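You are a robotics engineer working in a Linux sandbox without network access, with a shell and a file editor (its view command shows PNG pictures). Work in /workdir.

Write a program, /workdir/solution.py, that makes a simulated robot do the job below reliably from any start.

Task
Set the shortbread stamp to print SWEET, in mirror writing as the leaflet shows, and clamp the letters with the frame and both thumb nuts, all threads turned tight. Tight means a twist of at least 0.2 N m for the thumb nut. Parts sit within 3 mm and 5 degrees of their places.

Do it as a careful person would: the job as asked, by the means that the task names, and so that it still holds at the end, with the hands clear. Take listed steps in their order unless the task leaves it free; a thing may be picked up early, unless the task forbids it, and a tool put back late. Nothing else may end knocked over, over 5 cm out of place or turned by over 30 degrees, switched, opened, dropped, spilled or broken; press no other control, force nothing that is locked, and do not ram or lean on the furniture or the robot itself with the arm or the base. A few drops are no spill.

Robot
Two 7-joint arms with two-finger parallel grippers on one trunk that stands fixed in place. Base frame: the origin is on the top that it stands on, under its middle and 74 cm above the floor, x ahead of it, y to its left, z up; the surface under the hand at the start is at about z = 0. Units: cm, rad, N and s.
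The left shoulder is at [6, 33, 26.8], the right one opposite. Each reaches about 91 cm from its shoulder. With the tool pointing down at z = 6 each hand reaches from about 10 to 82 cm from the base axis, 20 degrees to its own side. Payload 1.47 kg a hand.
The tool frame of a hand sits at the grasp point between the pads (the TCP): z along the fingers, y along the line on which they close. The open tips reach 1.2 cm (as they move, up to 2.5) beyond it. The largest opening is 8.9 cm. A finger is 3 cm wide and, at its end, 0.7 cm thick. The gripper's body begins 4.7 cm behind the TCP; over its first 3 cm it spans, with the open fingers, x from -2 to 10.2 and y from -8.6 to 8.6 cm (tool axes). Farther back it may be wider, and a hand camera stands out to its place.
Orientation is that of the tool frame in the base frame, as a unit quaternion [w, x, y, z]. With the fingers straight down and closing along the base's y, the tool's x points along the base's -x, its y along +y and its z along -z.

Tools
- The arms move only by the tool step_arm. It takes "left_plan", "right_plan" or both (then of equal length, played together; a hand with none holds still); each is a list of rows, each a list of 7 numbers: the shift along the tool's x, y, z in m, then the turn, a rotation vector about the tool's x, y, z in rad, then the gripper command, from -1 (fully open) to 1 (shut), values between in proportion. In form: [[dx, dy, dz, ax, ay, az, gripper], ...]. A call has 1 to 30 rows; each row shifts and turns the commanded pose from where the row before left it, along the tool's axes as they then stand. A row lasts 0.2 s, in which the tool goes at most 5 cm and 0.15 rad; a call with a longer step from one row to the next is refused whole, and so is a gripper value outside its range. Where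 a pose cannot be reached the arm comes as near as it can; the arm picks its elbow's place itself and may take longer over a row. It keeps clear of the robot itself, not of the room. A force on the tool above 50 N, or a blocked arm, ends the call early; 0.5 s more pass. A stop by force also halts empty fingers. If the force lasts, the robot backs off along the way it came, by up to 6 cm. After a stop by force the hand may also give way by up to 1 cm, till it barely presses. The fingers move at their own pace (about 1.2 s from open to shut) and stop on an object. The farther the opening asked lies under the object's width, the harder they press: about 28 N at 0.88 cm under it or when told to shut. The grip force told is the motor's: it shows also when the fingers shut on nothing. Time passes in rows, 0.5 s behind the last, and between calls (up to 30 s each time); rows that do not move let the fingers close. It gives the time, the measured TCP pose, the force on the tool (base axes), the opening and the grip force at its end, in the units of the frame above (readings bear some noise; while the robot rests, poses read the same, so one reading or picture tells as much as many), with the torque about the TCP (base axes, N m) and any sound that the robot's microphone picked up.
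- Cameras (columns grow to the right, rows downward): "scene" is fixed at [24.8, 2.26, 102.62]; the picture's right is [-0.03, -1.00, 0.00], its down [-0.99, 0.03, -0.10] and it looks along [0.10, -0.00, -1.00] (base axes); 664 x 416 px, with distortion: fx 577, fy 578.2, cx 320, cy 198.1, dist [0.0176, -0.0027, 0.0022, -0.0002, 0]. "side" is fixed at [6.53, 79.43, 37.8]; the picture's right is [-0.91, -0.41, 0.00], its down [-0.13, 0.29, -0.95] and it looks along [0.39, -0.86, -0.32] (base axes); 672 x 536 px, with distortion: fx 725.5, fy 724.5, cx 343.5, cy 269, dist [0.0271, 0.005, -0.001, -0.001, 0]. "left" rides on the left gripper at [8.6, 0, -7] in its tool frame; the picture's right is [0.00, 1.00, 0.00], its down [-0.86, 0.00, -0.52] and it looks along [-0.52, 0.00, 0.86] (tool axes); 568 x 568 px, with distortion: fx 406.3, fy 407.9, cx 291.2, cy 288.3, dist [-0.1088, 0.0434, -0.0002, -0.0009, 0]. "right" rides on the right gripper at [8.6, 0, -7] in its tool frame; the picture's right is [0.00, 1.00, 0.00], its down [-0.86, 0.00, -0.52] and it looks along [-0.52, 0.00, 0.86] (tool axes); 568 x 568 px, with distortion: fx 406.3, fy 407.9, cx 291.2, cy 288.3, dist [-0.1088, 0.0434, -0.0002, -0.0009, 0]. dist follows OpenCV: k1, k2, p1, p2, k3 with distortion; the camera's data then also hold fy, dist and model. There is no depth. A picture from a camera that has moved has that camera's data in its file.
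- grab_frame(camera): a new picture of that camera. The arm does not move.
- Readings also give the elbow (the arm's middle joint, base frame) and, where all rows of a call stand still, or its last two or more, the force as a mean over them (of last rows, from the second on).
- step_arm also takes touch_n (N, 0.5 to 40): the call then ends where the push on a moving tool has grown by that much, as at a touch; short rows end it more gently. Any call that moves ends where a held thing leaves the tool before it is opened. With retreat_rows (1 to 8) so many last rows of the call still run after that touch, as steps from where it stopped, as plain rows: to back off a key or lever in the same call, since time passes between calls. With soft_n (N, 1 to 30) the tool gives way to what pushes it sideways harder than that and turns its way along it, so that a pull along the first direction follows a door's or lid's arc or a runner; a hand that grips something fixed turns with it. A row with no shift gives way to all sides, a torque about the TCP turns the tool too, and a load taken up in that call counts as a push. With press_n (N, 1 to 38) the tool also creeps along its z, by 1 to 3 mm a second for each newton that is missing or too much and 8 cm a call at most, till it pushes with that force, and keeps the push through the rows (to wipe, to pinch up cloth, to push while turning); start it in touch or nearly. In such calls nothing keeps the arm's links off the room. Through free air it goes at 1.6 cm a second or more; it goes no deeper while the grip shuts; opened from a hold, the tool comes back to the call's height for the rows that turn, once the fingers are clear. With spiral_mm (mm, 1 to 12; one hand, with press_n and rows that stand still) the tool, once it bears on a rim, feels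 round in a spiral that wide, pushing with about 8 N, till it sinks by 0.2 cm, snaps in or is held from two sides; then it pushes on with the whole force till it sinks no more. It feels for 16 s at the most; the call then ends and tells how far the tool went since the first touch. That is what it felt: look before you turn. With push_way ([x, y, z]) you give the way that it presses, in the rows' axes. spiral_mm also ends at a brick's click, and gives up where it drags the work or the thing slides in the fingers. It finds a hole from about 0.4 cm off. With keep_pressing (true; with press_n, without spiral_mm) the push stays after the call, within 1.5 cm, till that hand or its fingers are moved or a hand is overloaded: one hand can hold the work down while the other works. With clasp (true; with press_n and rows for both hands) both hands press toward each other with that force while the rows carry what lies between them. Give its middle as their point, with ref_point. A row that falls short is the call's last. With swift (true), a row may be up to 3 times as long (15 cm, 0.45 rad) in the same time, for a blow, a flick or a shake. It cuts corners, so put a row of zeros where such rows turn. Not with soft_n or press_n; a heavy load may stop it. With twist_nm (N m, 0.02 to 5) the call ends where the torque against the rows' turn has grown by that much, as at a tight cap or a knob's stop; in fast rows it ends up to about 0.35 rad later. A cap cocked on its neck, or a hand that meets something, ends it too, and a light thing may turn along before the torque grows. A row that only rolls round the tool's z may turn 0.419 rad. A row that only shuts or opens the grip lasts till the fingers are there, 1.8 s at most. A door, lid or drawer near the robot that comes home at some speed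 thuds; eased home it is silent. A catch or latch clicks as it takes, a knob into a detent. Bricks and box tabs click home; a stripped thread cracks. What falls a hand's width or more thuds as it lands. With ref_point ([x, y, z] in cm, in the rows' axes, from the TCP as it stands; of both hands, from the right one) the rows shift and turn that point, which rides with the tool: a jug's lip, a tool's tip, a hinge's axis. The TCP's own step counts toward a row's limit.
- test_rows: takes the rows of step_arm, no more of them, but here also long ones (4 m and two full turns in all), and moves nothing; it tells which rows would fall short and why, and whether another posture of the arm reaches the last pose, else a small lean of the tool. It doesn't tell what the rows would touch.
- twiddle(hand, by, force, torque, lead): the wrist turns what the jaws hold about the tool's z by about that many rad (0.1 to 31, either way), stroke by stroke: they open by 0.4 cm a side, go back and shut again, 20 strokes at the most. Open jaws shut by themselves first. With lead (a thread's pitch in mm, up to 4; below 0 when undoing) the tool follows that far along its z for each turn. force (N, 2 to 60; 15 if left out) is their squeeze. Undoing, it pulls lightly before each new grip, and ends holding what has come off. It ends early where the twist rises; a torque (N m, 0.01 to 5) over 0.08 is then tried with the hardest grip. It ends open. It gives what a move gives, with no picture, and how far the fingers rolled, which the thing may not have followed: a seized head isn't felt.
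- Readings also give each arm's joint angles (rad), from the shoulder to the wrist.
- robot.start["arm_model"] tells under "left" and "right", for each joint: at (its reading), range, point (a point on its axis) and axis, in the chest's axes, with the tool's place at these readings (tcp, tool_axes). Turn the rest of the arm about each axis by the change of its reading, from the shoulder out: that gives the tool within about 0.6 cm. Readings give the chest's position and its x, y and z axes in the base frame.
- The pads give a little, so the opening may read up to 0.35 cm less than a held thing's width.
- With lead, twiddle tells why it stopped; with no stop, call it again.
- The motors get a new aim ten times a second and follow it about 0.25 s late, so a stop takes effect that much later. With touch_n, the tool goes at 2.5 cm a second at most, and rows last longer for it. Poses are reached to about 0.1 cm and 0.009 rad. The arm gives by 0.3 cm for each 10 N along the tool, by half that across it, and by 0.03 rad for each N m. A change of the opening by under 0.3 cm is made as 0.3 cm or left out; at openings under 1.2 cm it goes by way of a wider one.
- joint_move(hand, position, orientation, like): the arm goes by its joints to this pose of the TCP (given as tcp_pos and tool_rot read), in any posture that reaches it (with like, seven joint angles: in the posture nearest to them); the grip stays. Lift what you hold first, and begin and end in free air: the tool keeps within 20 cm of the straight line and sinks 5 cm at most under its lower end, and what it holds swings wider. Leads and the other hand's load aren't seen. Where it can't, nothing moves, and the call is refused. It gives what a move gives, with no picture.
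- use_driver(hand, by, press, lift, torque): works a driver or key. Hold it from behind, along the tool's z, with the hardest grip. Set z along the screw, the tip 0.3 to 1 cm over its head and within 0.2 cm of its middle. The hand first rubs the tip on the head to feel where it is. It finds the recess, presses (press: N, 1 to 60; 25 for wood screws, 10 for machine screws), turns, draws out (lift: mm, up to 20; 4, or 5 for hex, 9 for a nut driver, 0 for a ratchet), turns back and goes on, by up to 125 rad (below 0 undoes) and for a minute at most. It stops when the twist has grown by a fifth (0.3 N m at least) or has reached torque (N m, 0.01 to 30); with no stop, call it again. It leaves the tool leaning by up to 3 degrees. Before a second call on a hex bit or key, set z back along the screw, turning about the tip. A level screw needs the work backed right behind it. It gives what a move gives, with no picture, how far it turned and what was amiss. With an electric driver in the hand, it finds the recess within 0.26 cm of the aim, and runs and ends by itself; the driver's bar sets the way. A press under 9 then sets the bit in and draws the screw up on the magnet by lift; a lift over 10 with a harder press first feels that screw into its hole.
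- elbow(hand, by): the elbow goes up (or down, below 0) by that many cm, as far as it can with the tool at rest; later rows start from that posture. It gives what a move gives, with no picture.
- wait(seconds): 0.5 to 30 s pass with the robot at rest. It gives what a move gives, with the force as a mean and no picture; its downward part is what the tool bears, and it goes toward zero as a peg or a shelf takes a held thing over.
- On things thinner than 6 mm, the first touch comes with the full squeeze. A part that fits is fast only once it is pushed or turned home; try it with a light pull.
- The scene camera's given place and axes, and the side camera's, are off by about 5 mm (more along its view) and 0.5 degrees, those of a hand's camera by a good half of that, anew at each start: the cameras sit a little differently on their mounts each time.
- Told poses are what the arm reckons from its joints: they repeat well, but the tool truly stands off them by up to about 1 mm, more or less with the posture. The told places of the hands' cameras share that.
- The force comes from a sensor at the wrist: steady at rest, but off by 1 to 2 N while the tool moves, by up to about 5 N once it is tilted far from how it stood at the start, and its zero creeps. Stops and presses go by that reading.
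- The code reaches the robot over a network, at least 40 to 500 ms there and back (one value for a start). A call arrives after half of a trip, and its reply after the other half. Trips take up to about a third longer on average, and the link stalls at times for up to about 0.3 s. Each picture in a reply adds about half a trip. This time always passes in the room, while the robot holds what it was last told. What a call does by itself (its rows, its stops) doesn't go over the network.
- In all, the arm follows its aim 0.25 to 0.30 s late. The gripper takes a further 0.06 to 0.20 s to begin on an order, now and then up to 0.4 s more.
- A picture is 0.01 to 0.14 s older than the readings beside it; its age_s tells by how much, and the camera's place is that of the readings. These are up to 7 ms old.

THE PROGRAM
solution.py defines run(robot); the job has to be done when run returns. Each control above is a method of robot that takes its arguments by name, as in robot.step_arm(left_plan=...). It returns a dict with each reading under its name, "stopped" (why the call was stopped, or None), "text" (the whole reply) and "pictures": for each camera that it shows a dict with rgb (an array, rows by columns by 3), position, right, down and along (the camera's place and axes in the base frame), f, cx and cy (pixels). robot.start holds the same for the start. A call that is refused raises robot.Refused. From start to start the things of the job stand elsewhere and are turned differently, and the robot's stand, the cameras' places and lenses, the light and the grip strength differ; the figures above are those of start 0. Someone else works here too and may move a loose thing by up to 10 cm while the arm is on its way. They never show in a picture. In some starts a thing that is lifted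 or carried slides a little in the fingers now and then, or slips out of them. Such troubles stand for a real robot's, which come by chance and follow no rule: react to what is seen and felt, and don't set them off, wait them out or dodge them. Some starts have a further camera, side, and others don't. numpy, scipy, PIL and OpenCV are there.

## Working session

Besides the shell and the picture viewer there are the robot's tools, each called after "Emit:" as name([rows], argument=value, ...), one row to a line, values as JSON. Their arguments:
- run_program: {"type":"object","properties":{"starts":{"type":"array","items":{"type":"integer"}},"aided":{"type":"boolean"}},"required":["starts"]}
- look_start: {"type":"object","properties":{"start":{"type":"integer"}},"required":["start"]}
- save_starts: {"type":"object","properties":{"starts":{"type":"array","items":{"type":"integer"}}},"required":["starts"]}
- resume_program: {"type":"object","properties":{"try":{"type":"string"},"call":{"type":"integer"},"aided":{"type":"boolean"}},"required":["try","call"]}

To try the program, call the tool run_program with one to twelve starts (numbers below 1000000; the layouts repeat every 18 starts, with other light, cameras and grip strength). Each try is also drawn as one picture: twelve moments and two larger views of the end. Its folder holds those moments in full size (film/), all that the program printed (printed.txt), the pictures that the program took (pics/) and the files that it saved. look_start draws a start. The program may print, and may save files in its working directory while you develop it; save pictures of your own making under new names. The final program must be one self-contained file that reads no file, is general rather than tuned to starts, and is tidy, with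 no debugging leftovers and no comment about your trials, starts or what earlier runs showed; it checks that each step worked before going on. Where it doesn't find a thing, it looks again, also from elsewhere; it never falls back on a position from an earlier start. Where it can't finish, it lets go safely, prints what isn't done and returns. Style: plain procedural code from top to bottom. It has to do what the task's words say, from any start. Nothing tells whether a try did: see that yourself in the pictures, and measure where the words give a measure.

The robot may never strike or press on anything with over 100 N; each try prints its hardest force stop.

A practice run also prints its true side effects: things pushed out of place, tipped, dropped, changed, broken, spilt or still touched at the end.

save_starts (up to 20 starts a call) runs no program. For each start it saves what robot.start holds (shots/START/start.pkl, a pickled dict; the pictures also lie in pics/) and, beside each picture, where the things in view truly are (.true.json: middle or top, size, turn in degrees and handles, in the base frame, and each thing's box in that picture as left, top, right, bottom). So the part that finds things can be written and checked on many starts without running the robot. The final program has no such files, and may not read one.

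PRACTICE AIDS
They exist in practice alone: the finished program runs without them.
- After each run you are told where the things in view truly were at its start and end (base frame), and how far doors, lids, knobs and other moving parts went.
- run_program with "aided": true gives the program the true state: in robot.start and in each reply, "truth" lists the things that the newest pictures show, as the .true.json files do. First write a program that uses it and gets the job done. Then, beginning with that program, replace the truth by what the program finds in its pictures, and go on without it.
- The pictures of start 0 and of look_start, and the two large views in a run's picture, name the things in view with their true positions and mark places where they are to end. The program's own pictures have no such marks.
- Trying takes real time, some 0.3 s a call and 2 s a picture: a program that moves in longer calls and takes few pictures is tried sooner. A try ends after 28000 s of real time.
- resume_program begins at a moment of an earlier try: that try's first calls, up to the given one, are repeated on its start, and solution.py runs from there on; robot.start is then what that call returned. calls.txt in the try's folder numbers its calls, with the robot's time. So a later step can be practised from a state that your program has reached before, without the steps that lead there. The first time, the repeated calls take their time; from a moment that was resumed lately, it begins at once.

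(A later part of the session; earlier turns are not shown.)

Emit:
run_program(starts=[18002,36003,54004,72005,90006,108007,126014,144015,162016,180017,198000,216001], aided=true)

```text
start 18002: the program ran to its end; ended at 1064 s after 518 calls; force stops 0; side effects: none; picture: runs/029_start18002/film.png
truly, at the start (base frame, cm): stamp block middle [42.3, 10.0, 2.8], turned -90.0 degrees; red letter tile middle [31.3, 11.3, 1.4], turned 121.0 degrees; blue letter tile middle [35.8, 29.3, 1.4], turned -16.0 degrees; yellow letter tile middle [44.4, 35.5, 2.2], turned 6.0 degrees; yellow letter tile middle [51.0, 37.8, 2.2], turned -110.0 degrees; green letter tile middle [46.0, 48.2, 1.4], turned -89.0 degrees; letter frame middle [49.5, -11.5, 2.3], turned -90.0 degrees; thumb nut middle [41.8, -4.5, 1.4], turned -115.0 degrees; thumb nut middle [38.4, -24.2, 1.0], turned 22.0 degrees; orange letter tile middle [40.8, 39.0, 2.2], turned -90.0 degrees; purple letter tile middle [49.3, 33.5, 2.2], turned 0.0 degrees; teal work board middle [45.3, 10.0, 1.0], turned -90.0 degrees; stamp leaflet middle [62.9, 10.0, 13.3], turned -90.0 degrees
truly, at the end (base frame, cm): stamp block middle [42.0, 9.7, 2.8], turned -90.0 degrees; red letter tile middle [42.0, 5.9, 3.8], turned 90.0 degrees; blue letter tile middle [42.0, 7.8, 3.8], turned -89.0 degrees; yellow letter tile middle [41.9, 9.8, 3.8], turned -90.0 degrees; yellow letter tile middle [41.9, 11.7, 3.8], turned -90.0 degrees; green letter tile middle [41.9, 13.7, 3.8], turned -90.0 degrees; letter frame middle [41.9, 9.8, 3.4], turned -90.0 degrees; thumb nut middle [42.0, 1.9, 4.2], turned -111.0 degrees; thumb nut middle [41.9, 17.5, 4.2], turned 135.0 degrees; orange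 letter tile middle [40.8, 39.0, 2.2], turned -90.0 degrees; purple letter tile middle [49.3, 33.5, 2.2], turned 0.0 degrees
The stamp is set to print SWEET; the frame is on and both nuts are tight.

start 36003: the program ran to its end; ended at 1340 s after 679 calls; force stops 0; side effects: none; picture: runs/029_start36003/film.png
truly, at the start (base frame, cm): stamp block middle [36.7, 7.4, 2.7], turned -41.0 degrees; red letter tile middle [41.8, 18.3, 2.2], turned 11.0 degrees; blue letter tile middle [39.0, 47.9, 1.4], turned -118.0 degrees; yellow letter tile middle [48.9, 56.3, 1.4], turned 13.0 degrees; yellow letter tile middle [32.0, 39.3, 1.4], turned -72.0 degrees; green letter tile middle [32.9, 33.6, 1.4], turned -40.0 degrees; letter frame middle [49.6, -8.5, 2.3], turned -91.0 degrees; thumb nut middle [49.0, 12.7, 1.4], turned -135.0 degrees; thumb nut middle [36.1, -15.6, 1.0], turned -172.0 degrees; orange letter tile middle [41.5, 42.1, 2.2], turned -91.0 degrees; purple letter tile middle [49.9, 36.5, 2.2], turned -1.0 degrees; stamp leaflet middle [63.2, 12.8, 13.3], turned -91.0 degrees; teal work board middle [45.6, 13.0, 1.0], turned -91.0 degrees
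truly, at the end (base frame, cm): stamp block middle [40.1, 3.2, 2.8], turned 89.0 degrees; red letter tile middle [40.1, -0.8, 3.8], turned 89.0 degrees; blue letter tile middle [40.1, 1.2, 3.8], turned -91.0 degrees; yellow letter tile middle [40.1, 5.1, 3.8], turned -91.0 degrees; yellow letter tile middle [40.1, 3.2, 3.8], turned -91.0 degrees; green letter tile middle [40.2, 7.0, 3.8], turned -91.0 degrees; letter frame middle [40.1, 3.1, 3.4], turned -91.0 degrees; thumb nut middle [40.2, 11.0, 4.2], turned 130.0 degrees; thumb nut middle [40.0, -4.6, 4.2], turned 177.0 degrees; orange letter tile middle [41.5, 42.1, 2.2], turned -91.0 degrees; purple letter tile middle [49.9, 36.5, 2.2], turned -1.0 degrees
Looking again: the W tile slipped out of the fingers.
Looking again: the nut slipped out of the fingers.
The stamp is set to print SWEET; the frame is on and both nuts are tight.

start 54004: the program ran to its end; ended at 1230 s after 546 calls; force stops 0; side effects: none; picture: runs/029_start54004/film.png
truly, at the start (base frame, cm): stamp block middle [42.5, 19.5, 2.8], turned -90.0 degrees; red letter tile middle [32.0, 35.9, 1.4], turned -100.0 degrees; blue letter tile middle [45.1, 47.9, 2.2], turned -54.0 degrees; yellow letter tile middle [33.7, 31.5, 1.4], turned -81.0 degrees; yellow letter tile middle [35.7, 24.6, 1.4], turned 99.0 degrees; green letter tile middle [48.2, 34.0, 2.2], turned -23.0 degrees; letter frame middle [49.6, -2.1, 2.3], turned -90.0 degrees; thumb nut middle [40.4, -11.8, 1.4], turned 159.0 degrees; thumb nut middle [48.6, 10.8, 1.4], turned -142.0 degrees; orange letter tile middle [41.1, 48.5, 2.2], turned -90.0 degrees; stamp leaflet middle [63.1, 19.4, 13.3], turned -90.0 degrees; purple letter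 tile middle [49.6, 42.9, 2.2], turned 0.0 degrees; teal work board middle [45.5, 19.4, 1.0], turned -90.0 degrees
truly, at the end (base frame, cm): stamp block middle [42.5, 19.3, 2.8], turned -91.0 degrees; red letter tile middle [42.5, 15.4, 3.8], turned -90.0 degrees; blue letter tile middle [42.5, 17.4, 3.8], turned -91.0 degrees; yellow letter tile middle [42.6, 21.3, 3.8], turned -90.0 degrees; yellow letter tile middle [42.5, 19.3, 3.8], turned -91.0 degrees; green letter tile middle [42.6, 23.2, 3.8], turned -91.0 degrees; letter frame middle [42.5, 19.2, 3.4], turned -91.0 degrees; thumb nut middle [42.6, 27.1, 4.2], turned -144.0 degrees; thumb nut middle [42.5, 11.5, 4.2], turned -145.0 degrees; orange letter tile middle [41.2, 48.5, 2.2], turned -90.0 degrees; purple letter tile middle [49.6, 42.9, 2.2], turned 0.0 degrees
Looking again: the S tile slipped out of the fingers.
The stamp is set to print SWEET; the frame is on and both nuts are tight.

start 72005: the program ran to its end; ended at 1054 s after 490 calls; force stops 0; side effects: none; picture: runs/029_start72005/film.png
truly, at the start (base frame, cm): stamp block middle [42.0, 16.9, 2.8], turned 27.0 degrees; red letter tile middle [45.0, 37.1, 2.2], turned 171.0 degrees; blue letter tile middle [47.8, 52.2, 2.2], turned -52.0 degrees; yellow letter tile middle [47.8, 27.6, 2.2], turned 6.0 degrees; yellow letter tile middle [38.2, 44.3, 2.2], turned 165.0 degrees; green letter tile middle [32.5, 31.9, 1.4], turned 48.0 degrees; letter frame middle [49.5, -1.5, 2.3], turned -90.0 degrees; thumb nut middle [42.6, -4.6, 1.4], turned 16.0 degrees; thumb nut middle [37.4, -14.6, 0.6], turned 116.0 degrees; orange letter tile middle [40.8, 49.0, 2.2], turned -90.0 degrees; purple letter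 tile middle [49.3, 43.5, 2.2], turned 0.0 degrees; stamp leaflet middle [62.9, 20.0, 13.3], turned -90.0 degrees; teal work board middle [45.3, 20.0, 1.0], turned -90.0 degrees
truly, at the end (base frame, cm): stamp block middle [40.6, 16.0, 2.8], turned -91.0 degrees; red letter tile middle [40.6, 12.1, 3.8], turned 89.0 degrees; blue letter tile middle [40.6, 14.0, 3.8], turned -91.0 degrees; yellow letter tile middle [40.6, 16.0, 3.8], turned -91.0 degrees; yellow letter tile middle [40.7, 17.9, 3.8], turned -91.0 degrees; green letter tile middle [40.7, 19.9, 3.8], turned -91.0 degrees; letter frame middle [40.6, 16.0, 3.4], turned -91.0 degrees; thumb nut middle [40.5, 8.2, 4.2], turned 42.0 degrees; thumb nut middle [40.8, 23.8, 4.2], turned 172.0 degrees; orange letter tile middle [40.8, 49.0, 2.2], turned -90.0 degrees; purple letter tile middle [49.3, 43.5, 2.2], turned 0.0 degrees
The stamp is set to print SWEET; the frame is on and both nuts are tight.

start 90006: the program ran to its end; ended at 1175 s after 553 calls; force stops 0; side effects: none; picture: runs/029_start90006/film.png
truly, at the start (base frame, cm): stamp block middle [42.8, 10.2, 2.8], turned -89.0 degrees; red letter tile middle [35.9, 22.9, 1.4], turned 175.0 degrees; blue letter tile middle [31.1, 16.3, 1.4], turned 109.0 degrees; yellow letter tile middle [35.9, 33.8, 1.4], turned -56.0 degrees; yellow letter tile middle [48.6, 52.5, 1.4], turned 129.0 degrees; green letter tile middle [30.3, 23.9, 1.4], turned 40.0 degrees; letter frame middle [50.3, -11.2, 2.3], turned -89.0 degrees; thumb nut middle [49.6, 10.3, 1.4], turned 94.0 degrees; thumb nut middle [38.2, -15.2, 1.4], turned -131.0 degrees; purple letter tile middle [49.5, 33.8, 2.2], turned 1.0 degrees; orange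 letter tile middle [40.9, 39.2, 2.2], turned -89.0 degrees; teal work board middle [45.8, 10.2, 1.0], turned -89.0 degrees; stamp leaflet middle [63.4, 10.5, 13.3], turned -89.0 degrees
truly, at the end (base frame, cm): stamp block middle [42.7, 10.0, 2.8], turned -91.0 degrees; red letter tile middle [42.7, 6.1, 3.8], turned -91.0 degrees; blue letter tile middle [42.7, 8.0, 3.8], turned -91.0 degrees; yellow letter tile middle [42.8, 10.0, 3.8], turned -91.0 degrees; yellow letter tile middle [42.7, 12.0, 3.8], turned -90.0 degrees; green letter tile middle [42.8, 13.9, 3.8], turned -91.0 degrees; letter frame middle [42.7, 9.9, 3.4], turned -91.0 degrees; thumb nut middle [42.6, 2.2, 4.3], turned 98.0 degrees; thumb nut middle [42.8, 17.8, 4.2], turned -102.0 degrees; orange letter tile middle [41.0, 39.2, 2.2], turned -89.0 degrees; purple letter tile middle [49.5, 33.8, 2.2], turned 1.0 degrees
Looking again: the T tile slipped out of the fingers.
The stamp is set to print SWEET; the frame is on and both nuts are tight.

start 108007: the program ran to its end; ended at 972 s after 494 calls; force stops 0; side effects: none; picture: runs/029_start108007/film.png
truly, at the start (base frame, cm): stamp block middle [36.0, 15.3, 2.7], turned 27.0 degrees; red letter tile middle [30.5, 39.9, 1.4], turned 174.0 degrees; blue letter tile middle [52.7, 43.2, 2.2], turned -105.0 degrees; yellow letter tile middle [35.9, 50.7, 1.4], turned 2.0 degrees; yellow letter tile middle [47.8, 49.7, 1.4], turned 170.0 degrees; green letter tile middle [30.0, 29.3, 1.4], turned -166.0 degrees; letter frame middle [49.5, -6.5, 2.3], turned -90.0 degrees; thumb nut middle [44.4, -7.0, 1.4], turned -80.0 degrees; thumb nut middle [49.5, 11.8, 1.4], turned 137.0 degrees; orange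 letter tile middle [40.8, 44.0, 2.2], turned -90.0 degrees; purple letter tile middle [49.3, 38.5, 2.2], turned 0.0 degrees; teal work board middle [45.3, 15.0, 1.0], turned -90.0 degrees; stamp leaflet middle [62.9, 15.0, 13.3], turned -90.0 degrees
truly, at the end (base frame, cm): stamp block middle [40.2, 11.2, 2.8], turned -90.0 degrees; red letter tile middle [40.2, 7.2, 3.8], turned 90.0 degrees; blue letter tile middle [40.2, 9.2, 3.8], turned -90.0 degrees; yellow letter tile middle [40.2, 13.1, 3.8], turned -90.0 degrees; yellow letter tile middle [40.2, 11.2, 3.8], turned -90.0 degrees; green letter tile middle [40.2, 15.1, 3.8], turned -90.0 degrees; letter frame middle [40.2, 11.2, 3.4], turned -90.0 degrees; thumb nut middle [40.2, 3.4, 4.2], turned -82.0 degrees; thumb nut middle [40.2, 19.0, 4.2], turned 72.0 degrees; orange letter tile middle [40.8, 44.0, 2.2], turned -90.0 degrees; purple letter tile middle [49.3, 38.5, 2.2], turned 0.0 degrees
The stamp is set to print SWEET; the frame is on and both nuts are tight.

start 126014: the program ran to its end; ended at 1330 s after 632 calls; force stops 0; side effects: none; picture: runs/029_start126014/film.png
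truly, at the start (base frame, cm): stamp block middle [30.8, 18.4, 2.5], turned -85.0 degrees; red letter tile middle [27.5, 39.2, 1.4], turned -140.0 degrees; blue letter tile middle [41.0, 50.6, 2.2], turned -132.0 degrees; yellow letter tile middle [27.4, 43.8, 1.4], turned -126.0 degrees; yellow letter tile middle [28.7, 41.4, 0.8], turned 174.0 degrees; green letter tile middle [38.7, 24.1, 2.2], turned -126.0 degrees; letter frame middle [44.5, -1.5, 2.3], turned -90.0 degrees; thumb nut middle [37.9, 13.6, 1.4], turned 129.0 degrees; thumb nut middle [39.4, 5.4, 1.4], turned -172.0 degrees; stamp leaflet middle [57.9, 20.0, 13.3], turned -90.0 degrees; teal work board middle [40.3, 20.0, 1.0], turned -90.0 degrees; purple letter tile middle [44.3, 43.5, 2.2], turned 0.0 degrees
truly, at the end (base frame, cm): stamp block middle [28.1, 7.9, 2.0], turned 89.0 degrees; red letter tile middle [28.0, 3.9, 3.0], turned 89.0 degrees; blue letter tile middle [28.0, 5.9, 3.0], turned -91.0 degrees; yellow letter tile middle [28.1, 9.8, 3.0], turned -92.0 degrees; yellow letter tile middle [28.1, 7.8, 3.0], turned -91.0 degrees; green letter tile middle [28.2, 11.8, 3.0], turned -91.0 degrees; letter frame middle [28.1, 7.9, 2.7], turned -91.0 degrees; thumb nut middle [28.2, 15.7, 3.4], turned 114.0 degrees; thumb nut middle [27.9, 0.1, 3.5], turned -147.0 degrees; orange letter tile middle [35.8, 49.0, 2.2], turned -90.0 degrees; purple letter tile middle [44.3, 43.5, 2.2], turned 0.0 degrees; teal work board middle [40.3, 20.0, 1.0], turned -90.0 degrees
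Looking again: the W tile is not where it was.
The stamp is set to print SWEET; the frame is on and both nuts are tight.

start 144015: the program ran to its end; ended at 1206 s after 624 calls; force stops 0; side effects: none; picture: runs/029_start144015/film.png
truly, at the start (base frame, cm): stamp block middle [36.1, 7.9, 2.6], turned 1.0 degrees; red letter tile middle [30.8, 25.2, 1.4], turned -73.0 degrees; blue letter tile middle [43.5, 45.6, 1.4], turned -109.0 degrees; yellow letter tile middle [41.8, 19.8, 2.2], turned 19.0 degrees; yellow letter tile middle [36.2, 44.9, 1.4], turned -78.0 degrees; green letter tile middle [35.9, 19.8, 1.7], turned 53.0 degrees; letter frame middle [50.3, -13.3, 2.3], turned -89.0 degrees; thumb nut middle [43.6, -5.4, 1.4], turned 110.0 degrees; thumb nut middle [37.4, -19.0, 1.0], turned -23.0 degrees; orange letter tile middle [40.7, 37.0, 2.2], turned -89.0 degrees; stamp leaflet middle [63.4, 8.4, 13.3], turned -89.0 degrees; purple letter tile middle [49.3, 31.7, 2.2], turned 1.0 degrees; teal work board middle [45.7, 8.1, 1.0], turned -89.0 degrees
truly, at the end (base frame, cm): stamp block middle [34.0, 3.9, 2.0], turned 90.0 degrees; red letter tile middle [34.0, 0.0, 3.0], turned -90.0 degrees; blue letter tile middle [34.0, 2.0, 3.0], turned -90.0 degrees; yellow letter tile middle [34.0, 3.9, 3.0], turned -90.0 degrees; yellow letter tile middle [34.0, 5.9, 3.0], turned -90.0 degrees; green letter tile middle [34.0, 7.8, 3.0], turned -90.0 degrees; letter frame middle [34.1, 3.9, 2.7], turned -90.0 degrees; thumb nut middle [34.0, -3.9, 3.4], turned 104.0 degrees; thumb nut middle [34.0, 11.7, 3.4], turned -27.0 degrees; orange letter tile middle [40.7, 37.0, 2.2], turned -89.0 degrees; purple letter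 tile middle [49.3, 31.7, 2.2], turned 1.0 degrees
Looking again: the S tile is not where it was.
The stamp is set to print SWEET; the frame is on and both nuts are tight.

start 162016: the program ran to its end; ended at 1094 s after 494 calls; force stops 0; side effects: none; picture: runs/029_start162016/film.png
truly, at the start (base frame, cm): stamp block middle [42.3, 10.0, 2.8], turned -90.0 degrees; red letter tile middle [31.6, 16.8, 1.4], turned -51.0 degrees; blue letter tile middle [47.7, 14.1, 2.2], turned 169.0 degrees; yellow letter tile middle [35.8, 34.1, 1.4], turned -68.0 degrees; yellow letter tile middle [37.9, 44.4, 1.4], turned -172.0 degrees; green letter tile middle [32.1, 21.6, 1.4], turned -7.0 degrees; letter frame middle [49.5, -11.5, 2.3], turned -90.0 degrees; thumb nut middle [47.6, 0.7, 1.4], turned -97.0 degrees; thumb nut middle [43.3, -11.7, 1.4], turned -88.0 degrees; stamp leaflet middle [62.9, 10.0, 13.3], turned -90.0 degrees; teal work board middle [45.3, 10.0, 1.0], turned -90.0 degrees; orange letter tile middle [40.8, 39.0, 2.2], turned -90.0 degrees; purple letter tile middle [49.3, 33.5, 2.2], turned 0.0 degrees
truly, at the end (base frame, cm): stamp block middle [42.0, 11.3, 2.8], turned -90.0 degrees; red letter tile middle [42.1, 7.4, 3.8], turned 90.0 degrees; blue letter tile middle [42.0, 9.4, 3.8], turned -89.0 degrees; yellow letter tile middle [42.0, 11.3, 3.8], turned -90.0 degrees; yellow letter tile middle [42.0, 13.3, 3.8], turned -89.0 degrees; green letter tile middle [42.0, 15.2, 3.8], turned -90.0 degrees; letter frame middle [42.1, 11.3, 3.4], turned -90.0 degrees; thumb nut middle [42.1, 3.5, 4.2], turned -101.0 degrees; thumb nut middle [41.9, 19.1, 4.2], turned -65.0 degrees; orange letter tile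 middle [40.8, 39.0, 2.2], turned -90.0 degrees; purple letter tile middle [49.3, 33.5, 2.2], turned 0.0 degrees
The stamp is set to print SWEET; the frame is on and both nuts are tight.

start 180017: the program ran to its end; ended at 1172 s after 599 calls; force stops 0; side effects: none; picture: runs/029_start180017/film.png
truly, at the start (base frame, cm): stamp block middle [38.9, -19.8, 2.8], turned 22.0 degrees; red letter tile middle [50.4, -5.1, 2.2], turned -108.0 degrees; blue letter tile middle [45.9, -6.3, 2.2], turned 153.0 degrees; yellow letter tile middle [41.6, 14.9, 1.4], turned 172.0 degrees; yellow letter tile middle [46.0, -1.4, 2.2], turned 153.0 degrees; green letter tile middle [51.3, 10.2, 2.2], turned 169.0 degrees; letter frame middle [49.5, -41.5, 2.3], turned -90.0 degrees; thumb nut middle [36.0, -41.0, 0.9], turned 109.0 degrees; thumb nut middle [40.8, -53.9, 1.0], turned 17.0 degrees; purple letter tile middle [49.3, 3.5, 2.2], turned 0.0 degrees; orange letter tile middle [40.8, 9.0, 2.2], turned -90.0 degrees; stamp leaflet middle [62.9, -20.0, 13.3], turned -90.0 degrees; teal work board middle [45.3, -20.0, 1.0], turned -90.0 degrees
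truly, at the end (base frame, cm): stamp block middle [40.5, -22.0, 2.8], turned 91.0 degrees; red letter tile middle [40.6, -25.9, 3.8], turned -89.0 degrees; blue letter tile middle [40.5, -23.9, 3.8], turned -89.0 degrees; yellow letter tile middle [40.4, -20.0, 3.8], turned -89.0 degrees; yellow letter tile middle [40.5, -22.0, 3.8], turned -89.0 degrees; green letter tile middle [40.4, -18.1, 3.8], turned -89.0 degrees; letter frame middle [40.5, -22.1, 3.5], turned -89.0 degrees; thumb nut middle [40.6, -29.8, 4.3], turned 86.0 degrees; thumb nut middle [40.3, -14.2, 4.2], turned 108.0 degrees
The stamp is set to print SWEET; the frame is on and both nuts are tight.

start 198000: the program ran to its end; ended at 1133 s after 582 calls; force stops 0; side effects: none; picture: runs/029_start198000/film.png
truly, at the start (base frame, cm): stamp block middle [47.1, -1.6, 2.8], turned -97.0 degrees; red letter tile middle [32.5, 11.2, 1.4], turned -153.0 degrees; blue letter tile middle [45.6, 14.6, 2.2], turned -26.0 degrees; yellow letter tile middle [42.7, 34.6, 1.4], turned 113.0 degrees; yellow letter tile middle [38.6, 22.3, 2.2], turned -153.0 degrees; green letter tile middle [35.1, 11.6, 0.8], turned -12.0 degrees; letter frame middle [50.0, -22.4, 2.3], turned -90.0 degrees; thumb nut middle [42.0, -22.8, 1.4], turned 29.0 degrees; thumb nut middle [35.9, -30.9, 0.6], turned -123.0 degrees; teal work board middle [45.7, -0.9, 1.0], turned -90.0 degrees; stamp leaflet middle [63.4, -0.9, 13.3], turned -90.0 degrees; purple letter tile middle [49.7, 22.6, 2.2], turned 0.0 degrees; orange letter tile middle [41.2, 28.1, 2.2], turned -90.0 degrees
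truly, at the end (base frame, cm): stamp block middle [47.2, -1.3, 2.8], turned -98.0 degrees; red letter tile middle [46.7, -5.2, 3.8], turned 82.0 degrees; blue letter tile middle [46.9, -3.3, 3.8], turned -98.0 degrees; yellow letter tile middle [47.5, 0.6, 3.8], turned -98.0 degrees; yellow letter tile middle [47.2, -1.3, 3.8], turned -98.0 degrees; green letter tile middle [47.7, 2.5, 3.8], turned -98.0 degrees; letter frame middle [47.2, -1.3, 3.4], turned -98.0 degrees; thumb nut middle [46.1, -9.0, 4.2], turned 48.0 degrees; thumb nut middle [48.2, 6.4, 4.2], turned 74.0 degrees; orange letter tile middle [41.2, 28.1, 2.2], turned -90.0 degrees
The stamp is set to print SWEET; the frame is on and both nuts are tight.

start 216001: the program ran to its end; ended at 1019 s after 492 calls; force stops 0; side effects: none; picture: runs/029_start216001/film.png
truly, at the start (base frame, cm): stamp block middle [39.7, 13.3, 2.8], turned 73.0 degrees; red letter tile middle [50.4, 51.3, 2.2], turned 115.0 degrees; blue letter tile middle [32.9, 38.0, 1.4], turned -158.0 degrees; yellow letter tile middle [31.1, 22.5, 1.4], turned 31.0 degrees; yellow letter tile middle [39.4, 45.5, 2.2], turned 119.0 degrees; green letter tile middle [40.9, 60.7, 1.4], turned -83.0 degrees; letter frame middle [49.5, -1.5, 2.3], turned -90.0 degrees; thumb nut middle [48.6, 16.1, 1.4], turned 20.0 degrees; thumb nut middle [42.1, -0.5, 1.4], turned 143.0 degrees; purple letter tile middle [49.3, 43.5, 2.2], turned 0.0 degrees; orange letter tile middle [40.8, 49.0, 2.2], turned -90.0 degrees; stamp leaflet middle [62.9, 20.0, 13.3], turned -90.0 degrees; teal work board middle [45.3, 20.0, 1.0], turned -90.0 degrees
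truly, at the end (base frame, cm): stamp block middle [39.9, 16.1, 2.8], turned 89.0 degrees; red letter tile middle [39.8, 12.1, 3.8], turned 89.0 degrees; blue letter tile middle [39.8, 14.1, 3.8], turned -91.0 degrees; yellow letter tile middle [39.8, 16.1, 3.8], turned -91.0 degrees; yellow letter tile middle [39.9, 18.0, 3.8], turned -91.0 degrees; green letter tile middle [39.9, 19.9, 3.8], turned -91.0 degrees; letter frame middle [39.8, 16.1, 3.4], turned -91.0 degrees; thumb nut middle [40.0, 23.9, 4.2], turned 12.0 degrees; thumb nut middle [39.8, 8.3, 4.2], turned 136.0 degrees; orange letter tile middle [40.8, 49.0, 2.2], turned -90.0 degrees; purple letter tile middle [49.3, 43.5, 2.2], turned 0.0 degrees
The stamp is set to print SWEET; the frame is on and both nuts are tight.
```

```bash
cd /workdir && cat src/p*.py > solution.py && python -m py_compile solution.py && wc -l solution.py && awk 'length>110' solution.py | wc -l && grep -n -i -E "dbg|debug|open\(|pickle|truth|trial|start [0-9]|imwrite|\.save" solution.py; diff -rq src dev/src_029
```

```text
2202 solution.py
0
```

```bash
cd /workdir && sed -n 1,520p solution.py
```

```text
"""Set a shortbread stamp to print SWEET and clamp the letters.

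Every part is found by fitting its known shape to the hand cameras' pictures.
The block is laid flat on a free spot, the tiles go into its pockets in the
leaflet's order, the frame goes over them and both thumb nuts are turned tight
while the other hand holds the block.

Lengths are in cm, angles in rad. A pose is a 4 x 4 matrix. A box is the 4 x 4
matrix that maps the cube [-1, 1]^3 onto it. A thing is a dict with its kind
and its pose; a view is a picture with the pose of its camera.
"""
import itertools

import cv2
import numpy as np
from scipy.spatial.transform import Rotation

HANDS = ("left", "right")
OTHER = {"left": "right", "right": "left"}
WORD = "SWEET"

# All that is known about the robot and the things; filled in by run().
NOW = {}


class Setback(Exception):
    """A step did not work out and has to be begun again."""


# ------------------------------------------------------------------ geometry

CUBE = np.array([(*corner, 1.0) for corner in itertools.product((-1, 1), repeat=3)]).T
FINGERS_DOWN = np.diag([-1.0, 1.0, -1.0, 1.0])


def shift(x=0.0, y=0.0, z=0.0):
    pose = np.eye(4)
    pose[:3, 3] = x, y, z
    return pose


def turn(x=0.0, y=0.0, z=0.0):
    """The pose that turns by the rotation vector (x, y, z)."""
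    pose = np.eye(4)
    pose[:3, :3] = cv2.Rodrigues(np.array([x, y, z], float))[0]
    return pose


def nudge(step):
    """The pose of six numbers: a shift and a rotation vector."""
    pose = turn(*step[3:])
    pose[:3, 3] = step[:3]
    return pose


def inverse(pose):
    return np.linalg.inv(pose)


def offset(first, second):
    """The six numbers that lead from one pose to another, in the first one's axes."""
    between = inverse(first) @ second
    return np.r_[between[:3, 3], Rotation.from_matrix(between[:3, :3]).as_rotvec()]


def carry(pose, points):
    return np.asarray(points, float) @ pose[:3, :3].T + pose[:3, 3]


def length(vectors):
    return np.linalg.norm(vectors, axis=-1)


def heading(pose):
    return np.arctan2(pose[1, 0], pose[0, 0])


def lean(pose):
    """The angle between a pose's z axis and the vertical."""
    return np.arccos(np.clip(pose[2, 2], -1, 1))


def levelled(pose):
    return shift(*pose[:3, 3]) @ turn(z=heading(pose))


def wrap(angle):
    return (angle + np.pi) % (2 * np.pi) - np.pi


def angles(count):
    return np.arange(count) * 2 * np.pi / count


def box(x, y, z):
    """The box that spans these three ranges; a single number stands for plus and minus it."""
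    spans = np.array([(-span, span) if np.isscalar(span) else span for span in (x, y, z)], float)
    result = np.diag([*np.abs(spans[:, 1] - spans[:, 0]) / 2, 1.0])
    result[:3, 3] = spans.mean(axis=1)
    return result


def corners(boxes):
    return (boxes @ CUBE)[:, :3].transpose(0, 2, 1)


def in_box_units(boxes, points):
    back = inverse(boxes)
    return points @ back[:, :3, :3].transpose(0, 2, 1) + back[:, None, :3, 3]


def hidden(boxes, eye, points):
    """For each point, whether a box stands between it and the eye."""
    start = in_box_units(boxes, points)
    way = in_box_units(boxes, eye[None]) - start + 1e-9
    low, high = (-1 - start) / way, (1 - start) / way
    enter = np.maximum(np.minimum(low, high).max(axis=2), 0)
    leave = np.minimum(np.maximum(low, high).min(axis=2), 1)
    return ((leave - enter) * length(points - eye) > 0.02).any(axis=0)


def distances(boxes, points):
    """The distance of each point from the nearest box; below zero inside one."""
    half = np.linalg.norm(boxes[:, :3, :3], axis=1)[:, None]
    beyond = (np.abs(in_box_units(boxes, points)) - 1) * half
    return (length(np.maximum(beyond, 0)) + np.minimum(beyond.max(axis=2), 0)).min(axis=0)


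# -------------------------------------------------------------------- shapes
# A tile's and a nut's origin is its middle; that of the block, the frame and
# the board is the middle of the top face. A letter stands upright along y.

BOARD_TOP = 0.8
BLOCK_HEIGHT = 2.4
POCKET_PITCH = 1.95
POCKET_DEPTH = 0.8
STUD_X = 7.8
STUD_HEIGHT = 1.5
THREAD_PITCH = 0.1
FRAME_HEIGHT = 0.5
NUT_RADIUS = 1.2
NUT_HALF = 0.55
TILE_HALF = 1.4
FOOT_TOP = -0.6
BODY_TOP = 1.08

STROKES = {
    "S": [[(-0.5, 0.35), (-0.2, 0.6), (0.2, 0.6), (0.5, 0.33), (0.3, 0.08),
           (-0.3, -0.08), (-0.5, -0.33), (-0.2, -0.6), (0.2, -0.6), (0.5, -0.35)]],
    "W": [[(-0.5, 0.6), (-0.27, -0.6), (0, 0.25), (0.27, -0.6), (0.5, 0.6)]],
    "E": [[(-0.42, 0.6), (0.42, 0.6), (0.42, -0.6), (-0.42, -0.6)], [(0.42, 0), (-0.25, 0)]],
    "T": [[(-0.5, 0.6), (0.5, 0.6)], [(0, 0.6), (0, -0.6)]],
    "A": [[(-0.5, -0.6), (0, 0.6), (0.5, -0.6)], [(-0.3, -0.2), (0.3, -0.2)]],
    "L": [[(0.4, 0.6), (0.4, -0.6), (-0.45, -0.6)]],
}
COLOUR = {"S": "red", "W": "blue", "E": "yellow", "T": "green",
          "A": "orange", "L": "purple", "nut": "yellow"}


def tile_boxes(letter):
    """A tile's foot, its body and the strokes of its mirrored letter, less their round edges."""
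    boxes = [box(0.76, 1.16, (-1.36, FOOT_TOP)), box(0.76, 0.85, (FOOT_TOP, BODY_TOP))]
    for stroke in STROKES[letter]:
        for (x0, y0), (x1, y1) in zip(stroke, stroke[1:]):
            place = shift((x0 + x1) / 2, (y0 + y1) / 2) @ turn(z=np.arctan2(y1 - y0, x1 - x0))
            half = np.hypot(x1 - x0, y1 - y0) / 2 + 0.04
            boxes.append(place @ box(half, 0.1, (BODY_TOP, 1.33)))
    return np.array(boxes)


BOXES = {letter: tile_boxes(letter) for letter in STROKES}
BOXES["nut"] = np.array([turn(z=angle) @ box(1.14, 0.47, NUT_HALF) for angle in angles(8)[:4]])
BOXES["block"] = np.array([box(9.5, 2.5, (-BLOCK_HEIGHT, 0))]
                          + [shift(x) @ box(0.3, 0.3, (0, STUD_HEIGHT)) for x in (-STUD_X, STUD_X)])
BOXES["frame"] = np.array([box(9.5, 2.2, (-FRAME_HEIGHT, 0))])
BOXES["board"] = np.array([box(33, 8, (-BOARD_TOP, 0))]
                          + [shift(x, 4.25) @ box(0.4, 3.2, (0, 1.2)) for x in (15.8, 27.2)])
# The leaflet leans back from the board's far edge on a stand, in front of a wall.
SHEET = shift(0, 7.8, -BOARD_TOP) @ turn(x=np.pi / 3)
LEAFLET = np.array([SHEET @ box(21, (0, 30.7), (-9, 0))])
DRAWINGS = np.array([SHEET @ box(21, (3.2, 30.7), 0.1)])
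WALL = np.array([box(200, (29, 60), 100)])


def finger_reach(gap):
    """How far the finger tips stand beyond the TCP; they swing on 5.5 cm links."""
    return np.sqrt(5.5 ** 2 - (gap / 2 - 0.894) ** 2) - 2.97


def finger_boxes(gap):
    """Tip plate, rib and link of both fingers, in the tool frame."""
    tip, inner = finger_reach(gap), gap / 2
    one = [box(1.6, (inner, inner + 0.7), (tip - 4.1, tip)),
           box(0.9, (inner + 0.7, inner + 1.4), (tip - 4.1, tip - 1.05)),
           box(1.5, (inner + 0.1, inner + 1.9), (tip - 7.5, tip - 4.1)),
           box(1.5, (inner + 1.9, inner + 5.2), (tip - 8.5, tip - 5.3))]
    return np.array(one + [np.diag([1.0, -1, 1, 1]) @ part for part in one])


def line(start, end, count, bright=(0, 0, 0)):
    """Samples of an edge: each row holds a point, the edge's way and its brighter side."""
    start, end = np.array(start, float), np.array(end, float)
    way = (end - start) / length(end - start)
    return np.array([[*(start + share * (end - start)), *way, *bright]
                     for share in (np.arange(count) + 1) / (count + 1)])


def rim(x, y, z, spacing, at=0.0, bright_outside=0):
    """Samples of a level rectangle with half sides x and y, centred on (at, 0)."""
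    sides = []
    for sign in (-1, 1):
        bright = sign * bright_outside
        sides.append(line((at - x, sign * y, z), (at + x, sign * y, z),
                          int(2 * x / spacing), (0, bright, 0)))
        sides.append(line((at + sign * x, -y, z), (at + sign * x, y, z),
                          int(2 * y / spacing), (bright, 0, 0)))
    return np.vstack(sides)


def ring(radius, z, count, at=0.0, bright_outside=0):
    """Samples of a level circle centred on (at, 0)."""
    return np.array([[at + radius * c, radius * s, z, -s, c, 0,
                      bright_outside * c, bright_outside * s, 0]
                     for c, s in zip(np.cos(angles(count)), np.sin(angles(count)))])


def moved_edges(pose, edges):
    return np.hstack([carry(pose, edges[:, :3]),
                      edges[:, 3:6] @ pose[:3, :3].T, edges[:, 6:] @ pose[:3, :3].T])


def tile_edges():
    edges = [rim(0.78, 1.18, -1.38, 0.12), rim(0.78, 0.88, BODY_TOP, 0.12)]
    for x, y in itertools.product((-0.78, 0.78), (-1, 1)):
        edges.append(line((x, 1.18 * y, -1.38), (x, 1.18 * y, FOOT_TOP), 4))
        edges.append(line((x, 0.88 * y, FOOT_TOP), (x, 0.88 * y, BODY_TOP), 10))
        edges.append(line((x, 1.18 * y, FOOT_TOP), (0, 1.18 * y, FOOT_TOP), 5))
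    return np.vstack(edges)


def finger_edges(gap):
    """The straight parts of the fingers' outline as the hand's own camera sees them."""
    tip, edges = finger_reach(gap), []
    for side in (-1, 1):
        pad, back, rib = (side * (gap / 2 + out) for out in (0.015, 0.71, 1.41))
        edges += [line((-1.5, pad, tip - 0.5), (-1.5, pad, tip - 3.5), 24, (0, -side, 0)),
                  line((-1.2, pad, tip - 0.1), (1.2, pad, tip - 0.1), 20, (0, -side, 0)),
                  line((1.58, back, tip - 0.3), (1.58, back, tip - 1.5), 12, (0, side, 0)),
                  line((0.77, rib, tip - 1.4), (0.77, rib, tip - 2.9), 14, (0, side, 0)),
                  line((1.48, pad + side * 0.3, tip - 0.115),
                       (1.48, pad + side * 0.65, tip - 0.115), 8, (1, 0, 1))]
    return np.vstack(edges)


POCKET_X = [(2 - index) * POCKET_PITCH for index in range(len(WORD))]
EDGES = {letter: tile_edges() for letter in STROKES}
EDGES["nut"] = np.vstack([ring(NUT_RADIUS, NUT_HALF, 72), ring(0.31, NUT_HALF, 24, 0, 1)])
EDGES["block"] = np.vstack([rim(9.5, 2.5, 0, 0.3)]
                           + [rim(0.85, 1.25, 0, 0.2, x, 1) for x in POCKET_X])
EDGES["frame"] = np.vstack([rim(9.5, 2.2, 0, 0.3), rim(4.84, 0.985, 0, 0.2)]
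                           + [ring(0.37, 0, 12, x) for x in (-STUD_X, STUD_X)])
EDGES["board"] = rim(33, 8, 0, 0.6)

FRAME_SEAT = shift(z=FRAME_HEIGHT)
# The leaflet's steps: each part with its seat in the block's axes. Seen from
# above, the word runs from right to left.
STEPS = ([(letter, shift(x, 0, TILE_HALF - POCKET_DEPTH)) for letter, x in zip(WORD, POCKET_X)]
         + [("frame", FRAME_SEAT)]
         + [("nut", shift(x, 0, FRAME_HEIGHT + NUT_HALF)) for x in (STUD_X, -STUD_X)])


# ------------------------------------------------------------------ pictures

# Typical (log red/green, log blue/green) of each colour, once the cast is taken out.
CHROMA = {
    "teal": [(-0.38, -0.04)],
    "wood": [(0.25, -0.37), (0.3, -0.45)],
    "grey": [(0.04, -0.04), (0.0, -0.19)],
    "red": [(0.85, -0.12), (1.05, -0.3), (0.7, -0.2)],
    "blue": [(-0.5, 0.4), (-0.2, 0.32), (-0.05, 0.19)],
    "yellow": [(0.26, -0.9), (0.33, -1.25), (0.13, -0.66)],
    "green": [(-0.58, -0.52), (-0.35, -0.68), (-0.19, -0.56), (-0.38, -0.38)],
    "orange": [(0.56, -0.58), (0.68, -0.78)],
    "purple": [(0.35, 0.55), (0.2, 0.42)],
}


def chroma_of(rgb):
    logs = np.log(cv2.GaussianBlur(rgb.astype(np.float32), (0, 0), 0.7) + 6)
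    return logs[..., ::2] - logs[..., 1:2]


def colour_cast(picture):
    """How a camera shifts the colours, judged by the wooden top."""
    away = chroma_of(picture["rgb"])[::3, ::3].reshape(-1, 2) - CHROMA["wood"][0]
    cast = np.zeros(2)
    for radius in (0.2, 0.12, 0.08):
        near = length(away - cast) < radius
        if near.sum() > 300:
            cast = np.median(away[near], axis=0)
    return cast


def told_pose(picture):
    pose = shift(*picture["position"])
    axes = np.array([picture["right"], picture["down"], picture["along"]]).T
    pose[:3, :3] = Rotation.from_matrix(axes).as_matrix()
    return pose


def make_view(picture, pose, cast):
    """A picture with its camera's pose and, per colour, how much each pixel is of it."""
    chroma = chroma_of(picture["rgb"]) - np.float32(cast)
    away = {name: np.min([length(chroma - np.float32(one)) for one in typical], axis=0)
            for name, typical in CHROMA.items()}
    nearest, second = np.sort(list(away.values()), axis=0)[:2]
    masks = {name: np.clip(0.5 + (np.where(own > nearest, nearest, second) - own) / 0.25, 0, 1)
             for name, own in away.items()}
    return {"pose": pose, "back": inverse(pose), "masks": masks,
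            "rgb": cv2.GaussianBlur(picture["rgb"].astype(np.float32), (0, 0), 0.6),
            "focal": np.array([picture["f"], picture.get("fy", picture["f"])]),
            "centre": np.array([picture["cx"], picture["cy"]]),
            "dist": np.array(picture.get("dist", np.zeros(5)), float),
            "size": np.array(nearest.shape[::-1]), "free": np.ones_like(nearest)}


def project(view, points):
    """Pixels of points; those behind or far beside the camera land far outside."""
    local = carry(view["back"], points)
    plane = np.clip(local[..., :2] / np.maximum(local[..., 2:], 0.5), -8, 8)
    x, y = plane[..., 0], plane[..., 1]
    k1, k2, p1, p2, k3 = view["dist"]
    r2 = np.minimum(x * x + y * y, 1.5)
    radial = 1 + r2 * (k1 + r2 * (k2 + r2 * k3))
    bent = np.stack([x * radial + 2 * p1 * x * y + p2 * (r2 + 2 * x * x),
                     y * radial + p1 * (r2 + 2 * y * y) + 2 * p2 * x * y], axis=-1)
    return bent * view["focal"] + view["centre"]


def at_height(view, pixel, z):
    """The point at height z that is seen at this pixel."""
    (fx, fy), (cx, cy) = view["focal"], view["centre"]
    lens = np.array([[fx, 0, cx], [0, fy, cy], [0, 0, 1]])
    x, y = cv2.undistortPoints(np.array([[pixel]], float), lens, view["dist"]).ravel()
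    eye, way = view["pose"][:3, 3], view["pose"][:3, :3] @ (x, y, 1)
    return eye + way * (z - eye[2]) / min(way[2], -0.05)


def read(image, pixels, how=cv2.INTER_LINEAR):
    """An image's values at a list or a grid of pixels; zero outside it."""
    grid = np.float32(pixels if pixels.ndim == 3 else pixels[None])
    values = cv2.remap(image, grid, None, how)
    return values if pixels.ndim == 3 else values[0]


def paint(canvas, solids, value):
    """Fill the convex outline of each group of pixels."""
    for pixels in np.int32(np.round(np.asarray(solids) * 16)):
        cv2.fillConvexPoly(canvas, cv2.convexHull(pixels), value, cv2.LINE_8, 4)


def covered(view, boxes, grow):
    """The mask of these boxes in a view, grown by so many pixels."""
    canvas = np.zeros(view["free"].shape, np.uint8)
    paint(canvas, project(view, corners(boxes)), 1)
    return np.float32(cv2.dilate(canvas, np.ones((2 * grow + 1, 2 * grow + 1), np.uint8)))


# ----------------------------------------------------- fitting shapes by edges

def find_edges(view, edges, pose, blockers, reach):
    """Look for each visible edge sample within reach pixels to either side.

    Gives how far off each is found, whether it is found at all, and how its
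    pixel moves with the six numbers of a nudge of the pose.
    """
    points = carry(pose, edges[:, :3])
    pixels = project(view, points)
    seen = (read(view["free"], pixels) > 0.99) & ((pixels > 5) & (pixels < view["size"] - 6)).all(1)
    if len(blockers):
        seen &= ~hidden(blockers, view["pose"][:3, 3], points)
    if not seen.any():
        return np.zeros(0), np.zeros(0, bool), np.zeros((0, 6))
    edges, points, pixels = edges[seen], points[seen], pixels[seen]
    slope = (project(view, points[:, None] + 0.01 * pose[:3, :3].T) - pixels[:, None]) / 0.01
    along = np.einsum("na,nap->np", edges[:, 3:6], slope)
    along /= length(along)[:, None] + 1e-9
    across = along[:, ::-1] * (-1, 1)
    pull = np.einsum("nap,np->na", slope, across)

    steps = np.arange(-reach - 1, reach + 1.1, 0.5)
    path = pixels[:, None] + steps[:, None] * across[:, None]
    profile = sum(read(view["rgb"], np.clip(path + side * along[:, None], 2, view["size"] - 3),
                       cv2.INTER_CUBIC) for side in (-1, 0, 1)) / 3
    change = profile[:, 2:] - profile[:, :-2]
    brighter = np.sign((pull * edges[:, 6:]).sum(axis=1))[:, None]
    strength = length(change)
    before, here, after = strength[:, :-2], strength[:, 1:-1], strength[:, 2:]
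    peak = (here >= before) & (here >= after) & (change[:, 1:-1].sum(axis=2) * brighter >= 0)
    merit = peak * np.minimum(here, 25) * np.exp(-0.5 * (steps[2:-2] / reach) ** 2)
    best = np.arange(len(merit)), merit.argmax(axis=1)
    fine = (before - after)[best] / (2 * (before - 2 * here + after)[best] - 1e-6)
    miss = steps[2:-2][best[1]] + 0.5 * np.clip(fine, -1, 1)
    found = peak[best] & (here[best] > 3.5)
    return miss, found, np.hstack([pull, np.cross(edges[:, :3], pull)])


def fit_edges(views, edges, own_boxes, pose, slack, reaches, blockers=()):
    """Move a pose until its edges lie on those in the pictures.

    slack tells how far it may be off in each of its six numbers. Gives the pose,
    the share of the visible edge samples that fit, and how many those are.
    """
    start = pose
    for reach in reaches:
        solids = np.array([*(pose @ part for part in own_boxes), *blockers])
        results = [find_edges(view, edges, pose, solids, reach) for view in views]
        miss, found, jacobian = (np.concatenate(part) for part in zip(*results))
        prior = np.diag((reach / 2 / np.array(slack)) ** 2)
        step, gone = np.zeros(6), offset(start, pose)
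        for width in (1.0, 0.6, 0.4, 0.25, 0.25):
            weight = found / (1 + ((miss - jacobian @ step) / (width * reach)) ** 2) ** 2
            step = np.linalg.solve(jacobian.T * weight @ jacobian + prior,
                                   jacobian.T @ (weight * miss) - prior @ gone)
        pose = pose @ nudge(step)
    good = int((found & (np.abs(miss - jacobian @ step) < 0.9)).sum())
    return pose, good / max(len(miss), 1), good


def calibrate(picture, told, gap):
    """The true pose of a hand's camera in the tool frame, from where it sees the fingers."""
    view = make_view(picture, np.eye(4), (0, 0))
    edges = moved_edges(inverse(told), finger_edges(gap))
    slack = (0.5, 0.5, 0.5, 0.005, 0.005, 0.005)
    aside, fits = np.linspace(-1.05, 1.05, 7), []
    for start in sorted(itertools.product(aside, aside, (-1, 0, 1)), key=length):
        fits.append(fit_edges([view], edges, (), shift(*start), slack, (16, 8, 4, 2, 2)))
        pose, share, _ = max(fits, key=lambda fit: fit[2])
        if len(fits) >= 9 and share > 0.93:
            break
    return told @ inverse(pose), share


# -------------------------------------------- fitting tiles and nuts by colour

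NUT_RINGS = np.array([ring(radius, z, 16)[:, :3] for radius, z in
                      ((NUT_RADIUS, NUT_HALF), (0.31, NUT_HALF), (NUT_RADIUS + 0.02, -NUT_HALF))])
# The ways in which a tile can rest on a level top: upright, on its four sides, on its letter.
RESTS = [np.eye(4), turn(y=np.pi / 2), turn(y=-np.pi / 2),
         turn(x=1.75), turn(x=-1.75), turn(x=np.pi)]
# Between those, as it may lean on something.
LEANINGS = [turn(*np.roll((angle + tilt, 0, 0), axis))
            for axis in (0, 1) for angle in angles(4) for tilt in (-0.52, 0.52)]
ANY_WAY = np.eye(6)
ON_THE_LEVEL = ANY_WAY[[0, 1, 5]]
LAYERS = (255 * np.eye(4)).tolist()


def over(plate, point, margin=0.0):
    """Whether a point lies within the outline of the block or the frame."""
    return (np.abs(carry(inverse(plate["pose"]), point)[:2]) < np.add((9.5, 2.5), margin)).all()


def cut_out(view, colour, point, others):
    """The part of a view around a point: its tones, its mask of a colour, and which pixels count.

    Pixels that the fingers or other things may cover do not.
    """
    eye, scale = view["pose"][:3, 3], view["focal"][0] / max(carry(view["back"], point)[2], 5.0)
    pitch = max(1.0, scale / 16)
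    side = int(5.6 * scale / pitch)
    origin = project(view, point) - pitch * side / 2
    grid = origin + pitch * np.stack(np.meshgrid(np.arange(side), np.arange(side)), axis=-1)
    mask = read(view["masks"][colour], grid)
    tones = np.log(read(view["rgb"], grid).mean(axis=2) + 10)
    patch = {"view": view, "origin": origin, "pitch": pitch, "mask": mask, "tones": tones,
             "counts": read(view["free"], grid), "sunk to": -np.inf}
    for other in others:
        if other["kind"] in COLOUR:
            behind = length((other["pose"][:3, 3] - eye)[:2]) > length((point - eye)[:2]) + 0.3
            if length(other["pose"][:3, 3] - point) > 8 or (behind and COLOUR[other["kind"]] != colour):
                continue
            cover = draw(patch, other["kind"], other["pose"]).sum(axis=2).clip(0, 1)
        elif over(other, point):
            if other["kind"] == "block" or "seat" in other:
                patch["sunk to"] = max(patch["sunk to"], other["pose"][2, 3])
            continue
        else:
            cover = read(covered(view, other["pose"] @ BOXES[other["kind"]], 0), grid)
        cover = cv2.dilate(cover, np.ones((3, 3)))
        patch["counts"] *= 1 - (cover if COLOUR.get(other["kind"]) == colour else cover * (1 - mask))
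    return patch


def draw(patch, kind, pose):
    """A thing as a patch would show it, in four layers.

    Three hold its coloured faces, by their direction. The last holds what may be
    of any colour: a tile's letter, or a nut's shiny side.
    """
    view, side = patch["view"], len(patch["mask"])
    canvas = np.zeros((4 * side, 4 * side, 4), np.uint8)
    eye = carry(inverse(pose), view["pose"][:3, 3])
    if kind == "nut":
        points = carry(pose, NUT_RINGS * (1, 1, np.sign(eye[2])))
    else:
        points = corners(pose @ BOXES[kind])
    points[..., 2] = np.maximum(points[..., 2], patch["sunk to"])
    solids = (project(view, points) - patch["origin"]) / patch["pitch"] * 4 + 1.5
    if kind == "nut":
        shapes = [(np.vstack(solids[::2]), 3), (solids[0], 2), (solids[1], 0)]
    else:
        shapes = [(solid[CUBE[axis] * (eye[axis] + 1e-9) > 0], axis)
                  for solid in solids[:2] for axis in np.argsort(np.abs(eye))]
        shapes += [(stroke, 3) for stroke in solids[2:]]
        if eye[2] < 0:
            shapes = shapes[6:] + shapes[3:6] + shapes[:3]
    for pixels, layer in shapes:
        paint(canvas, [pixels], LAYERS[layer])
    return np.float32(cv2.resize(canvas, (side, side), interpolation=cv2.INTER_AREA)) / 255
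```

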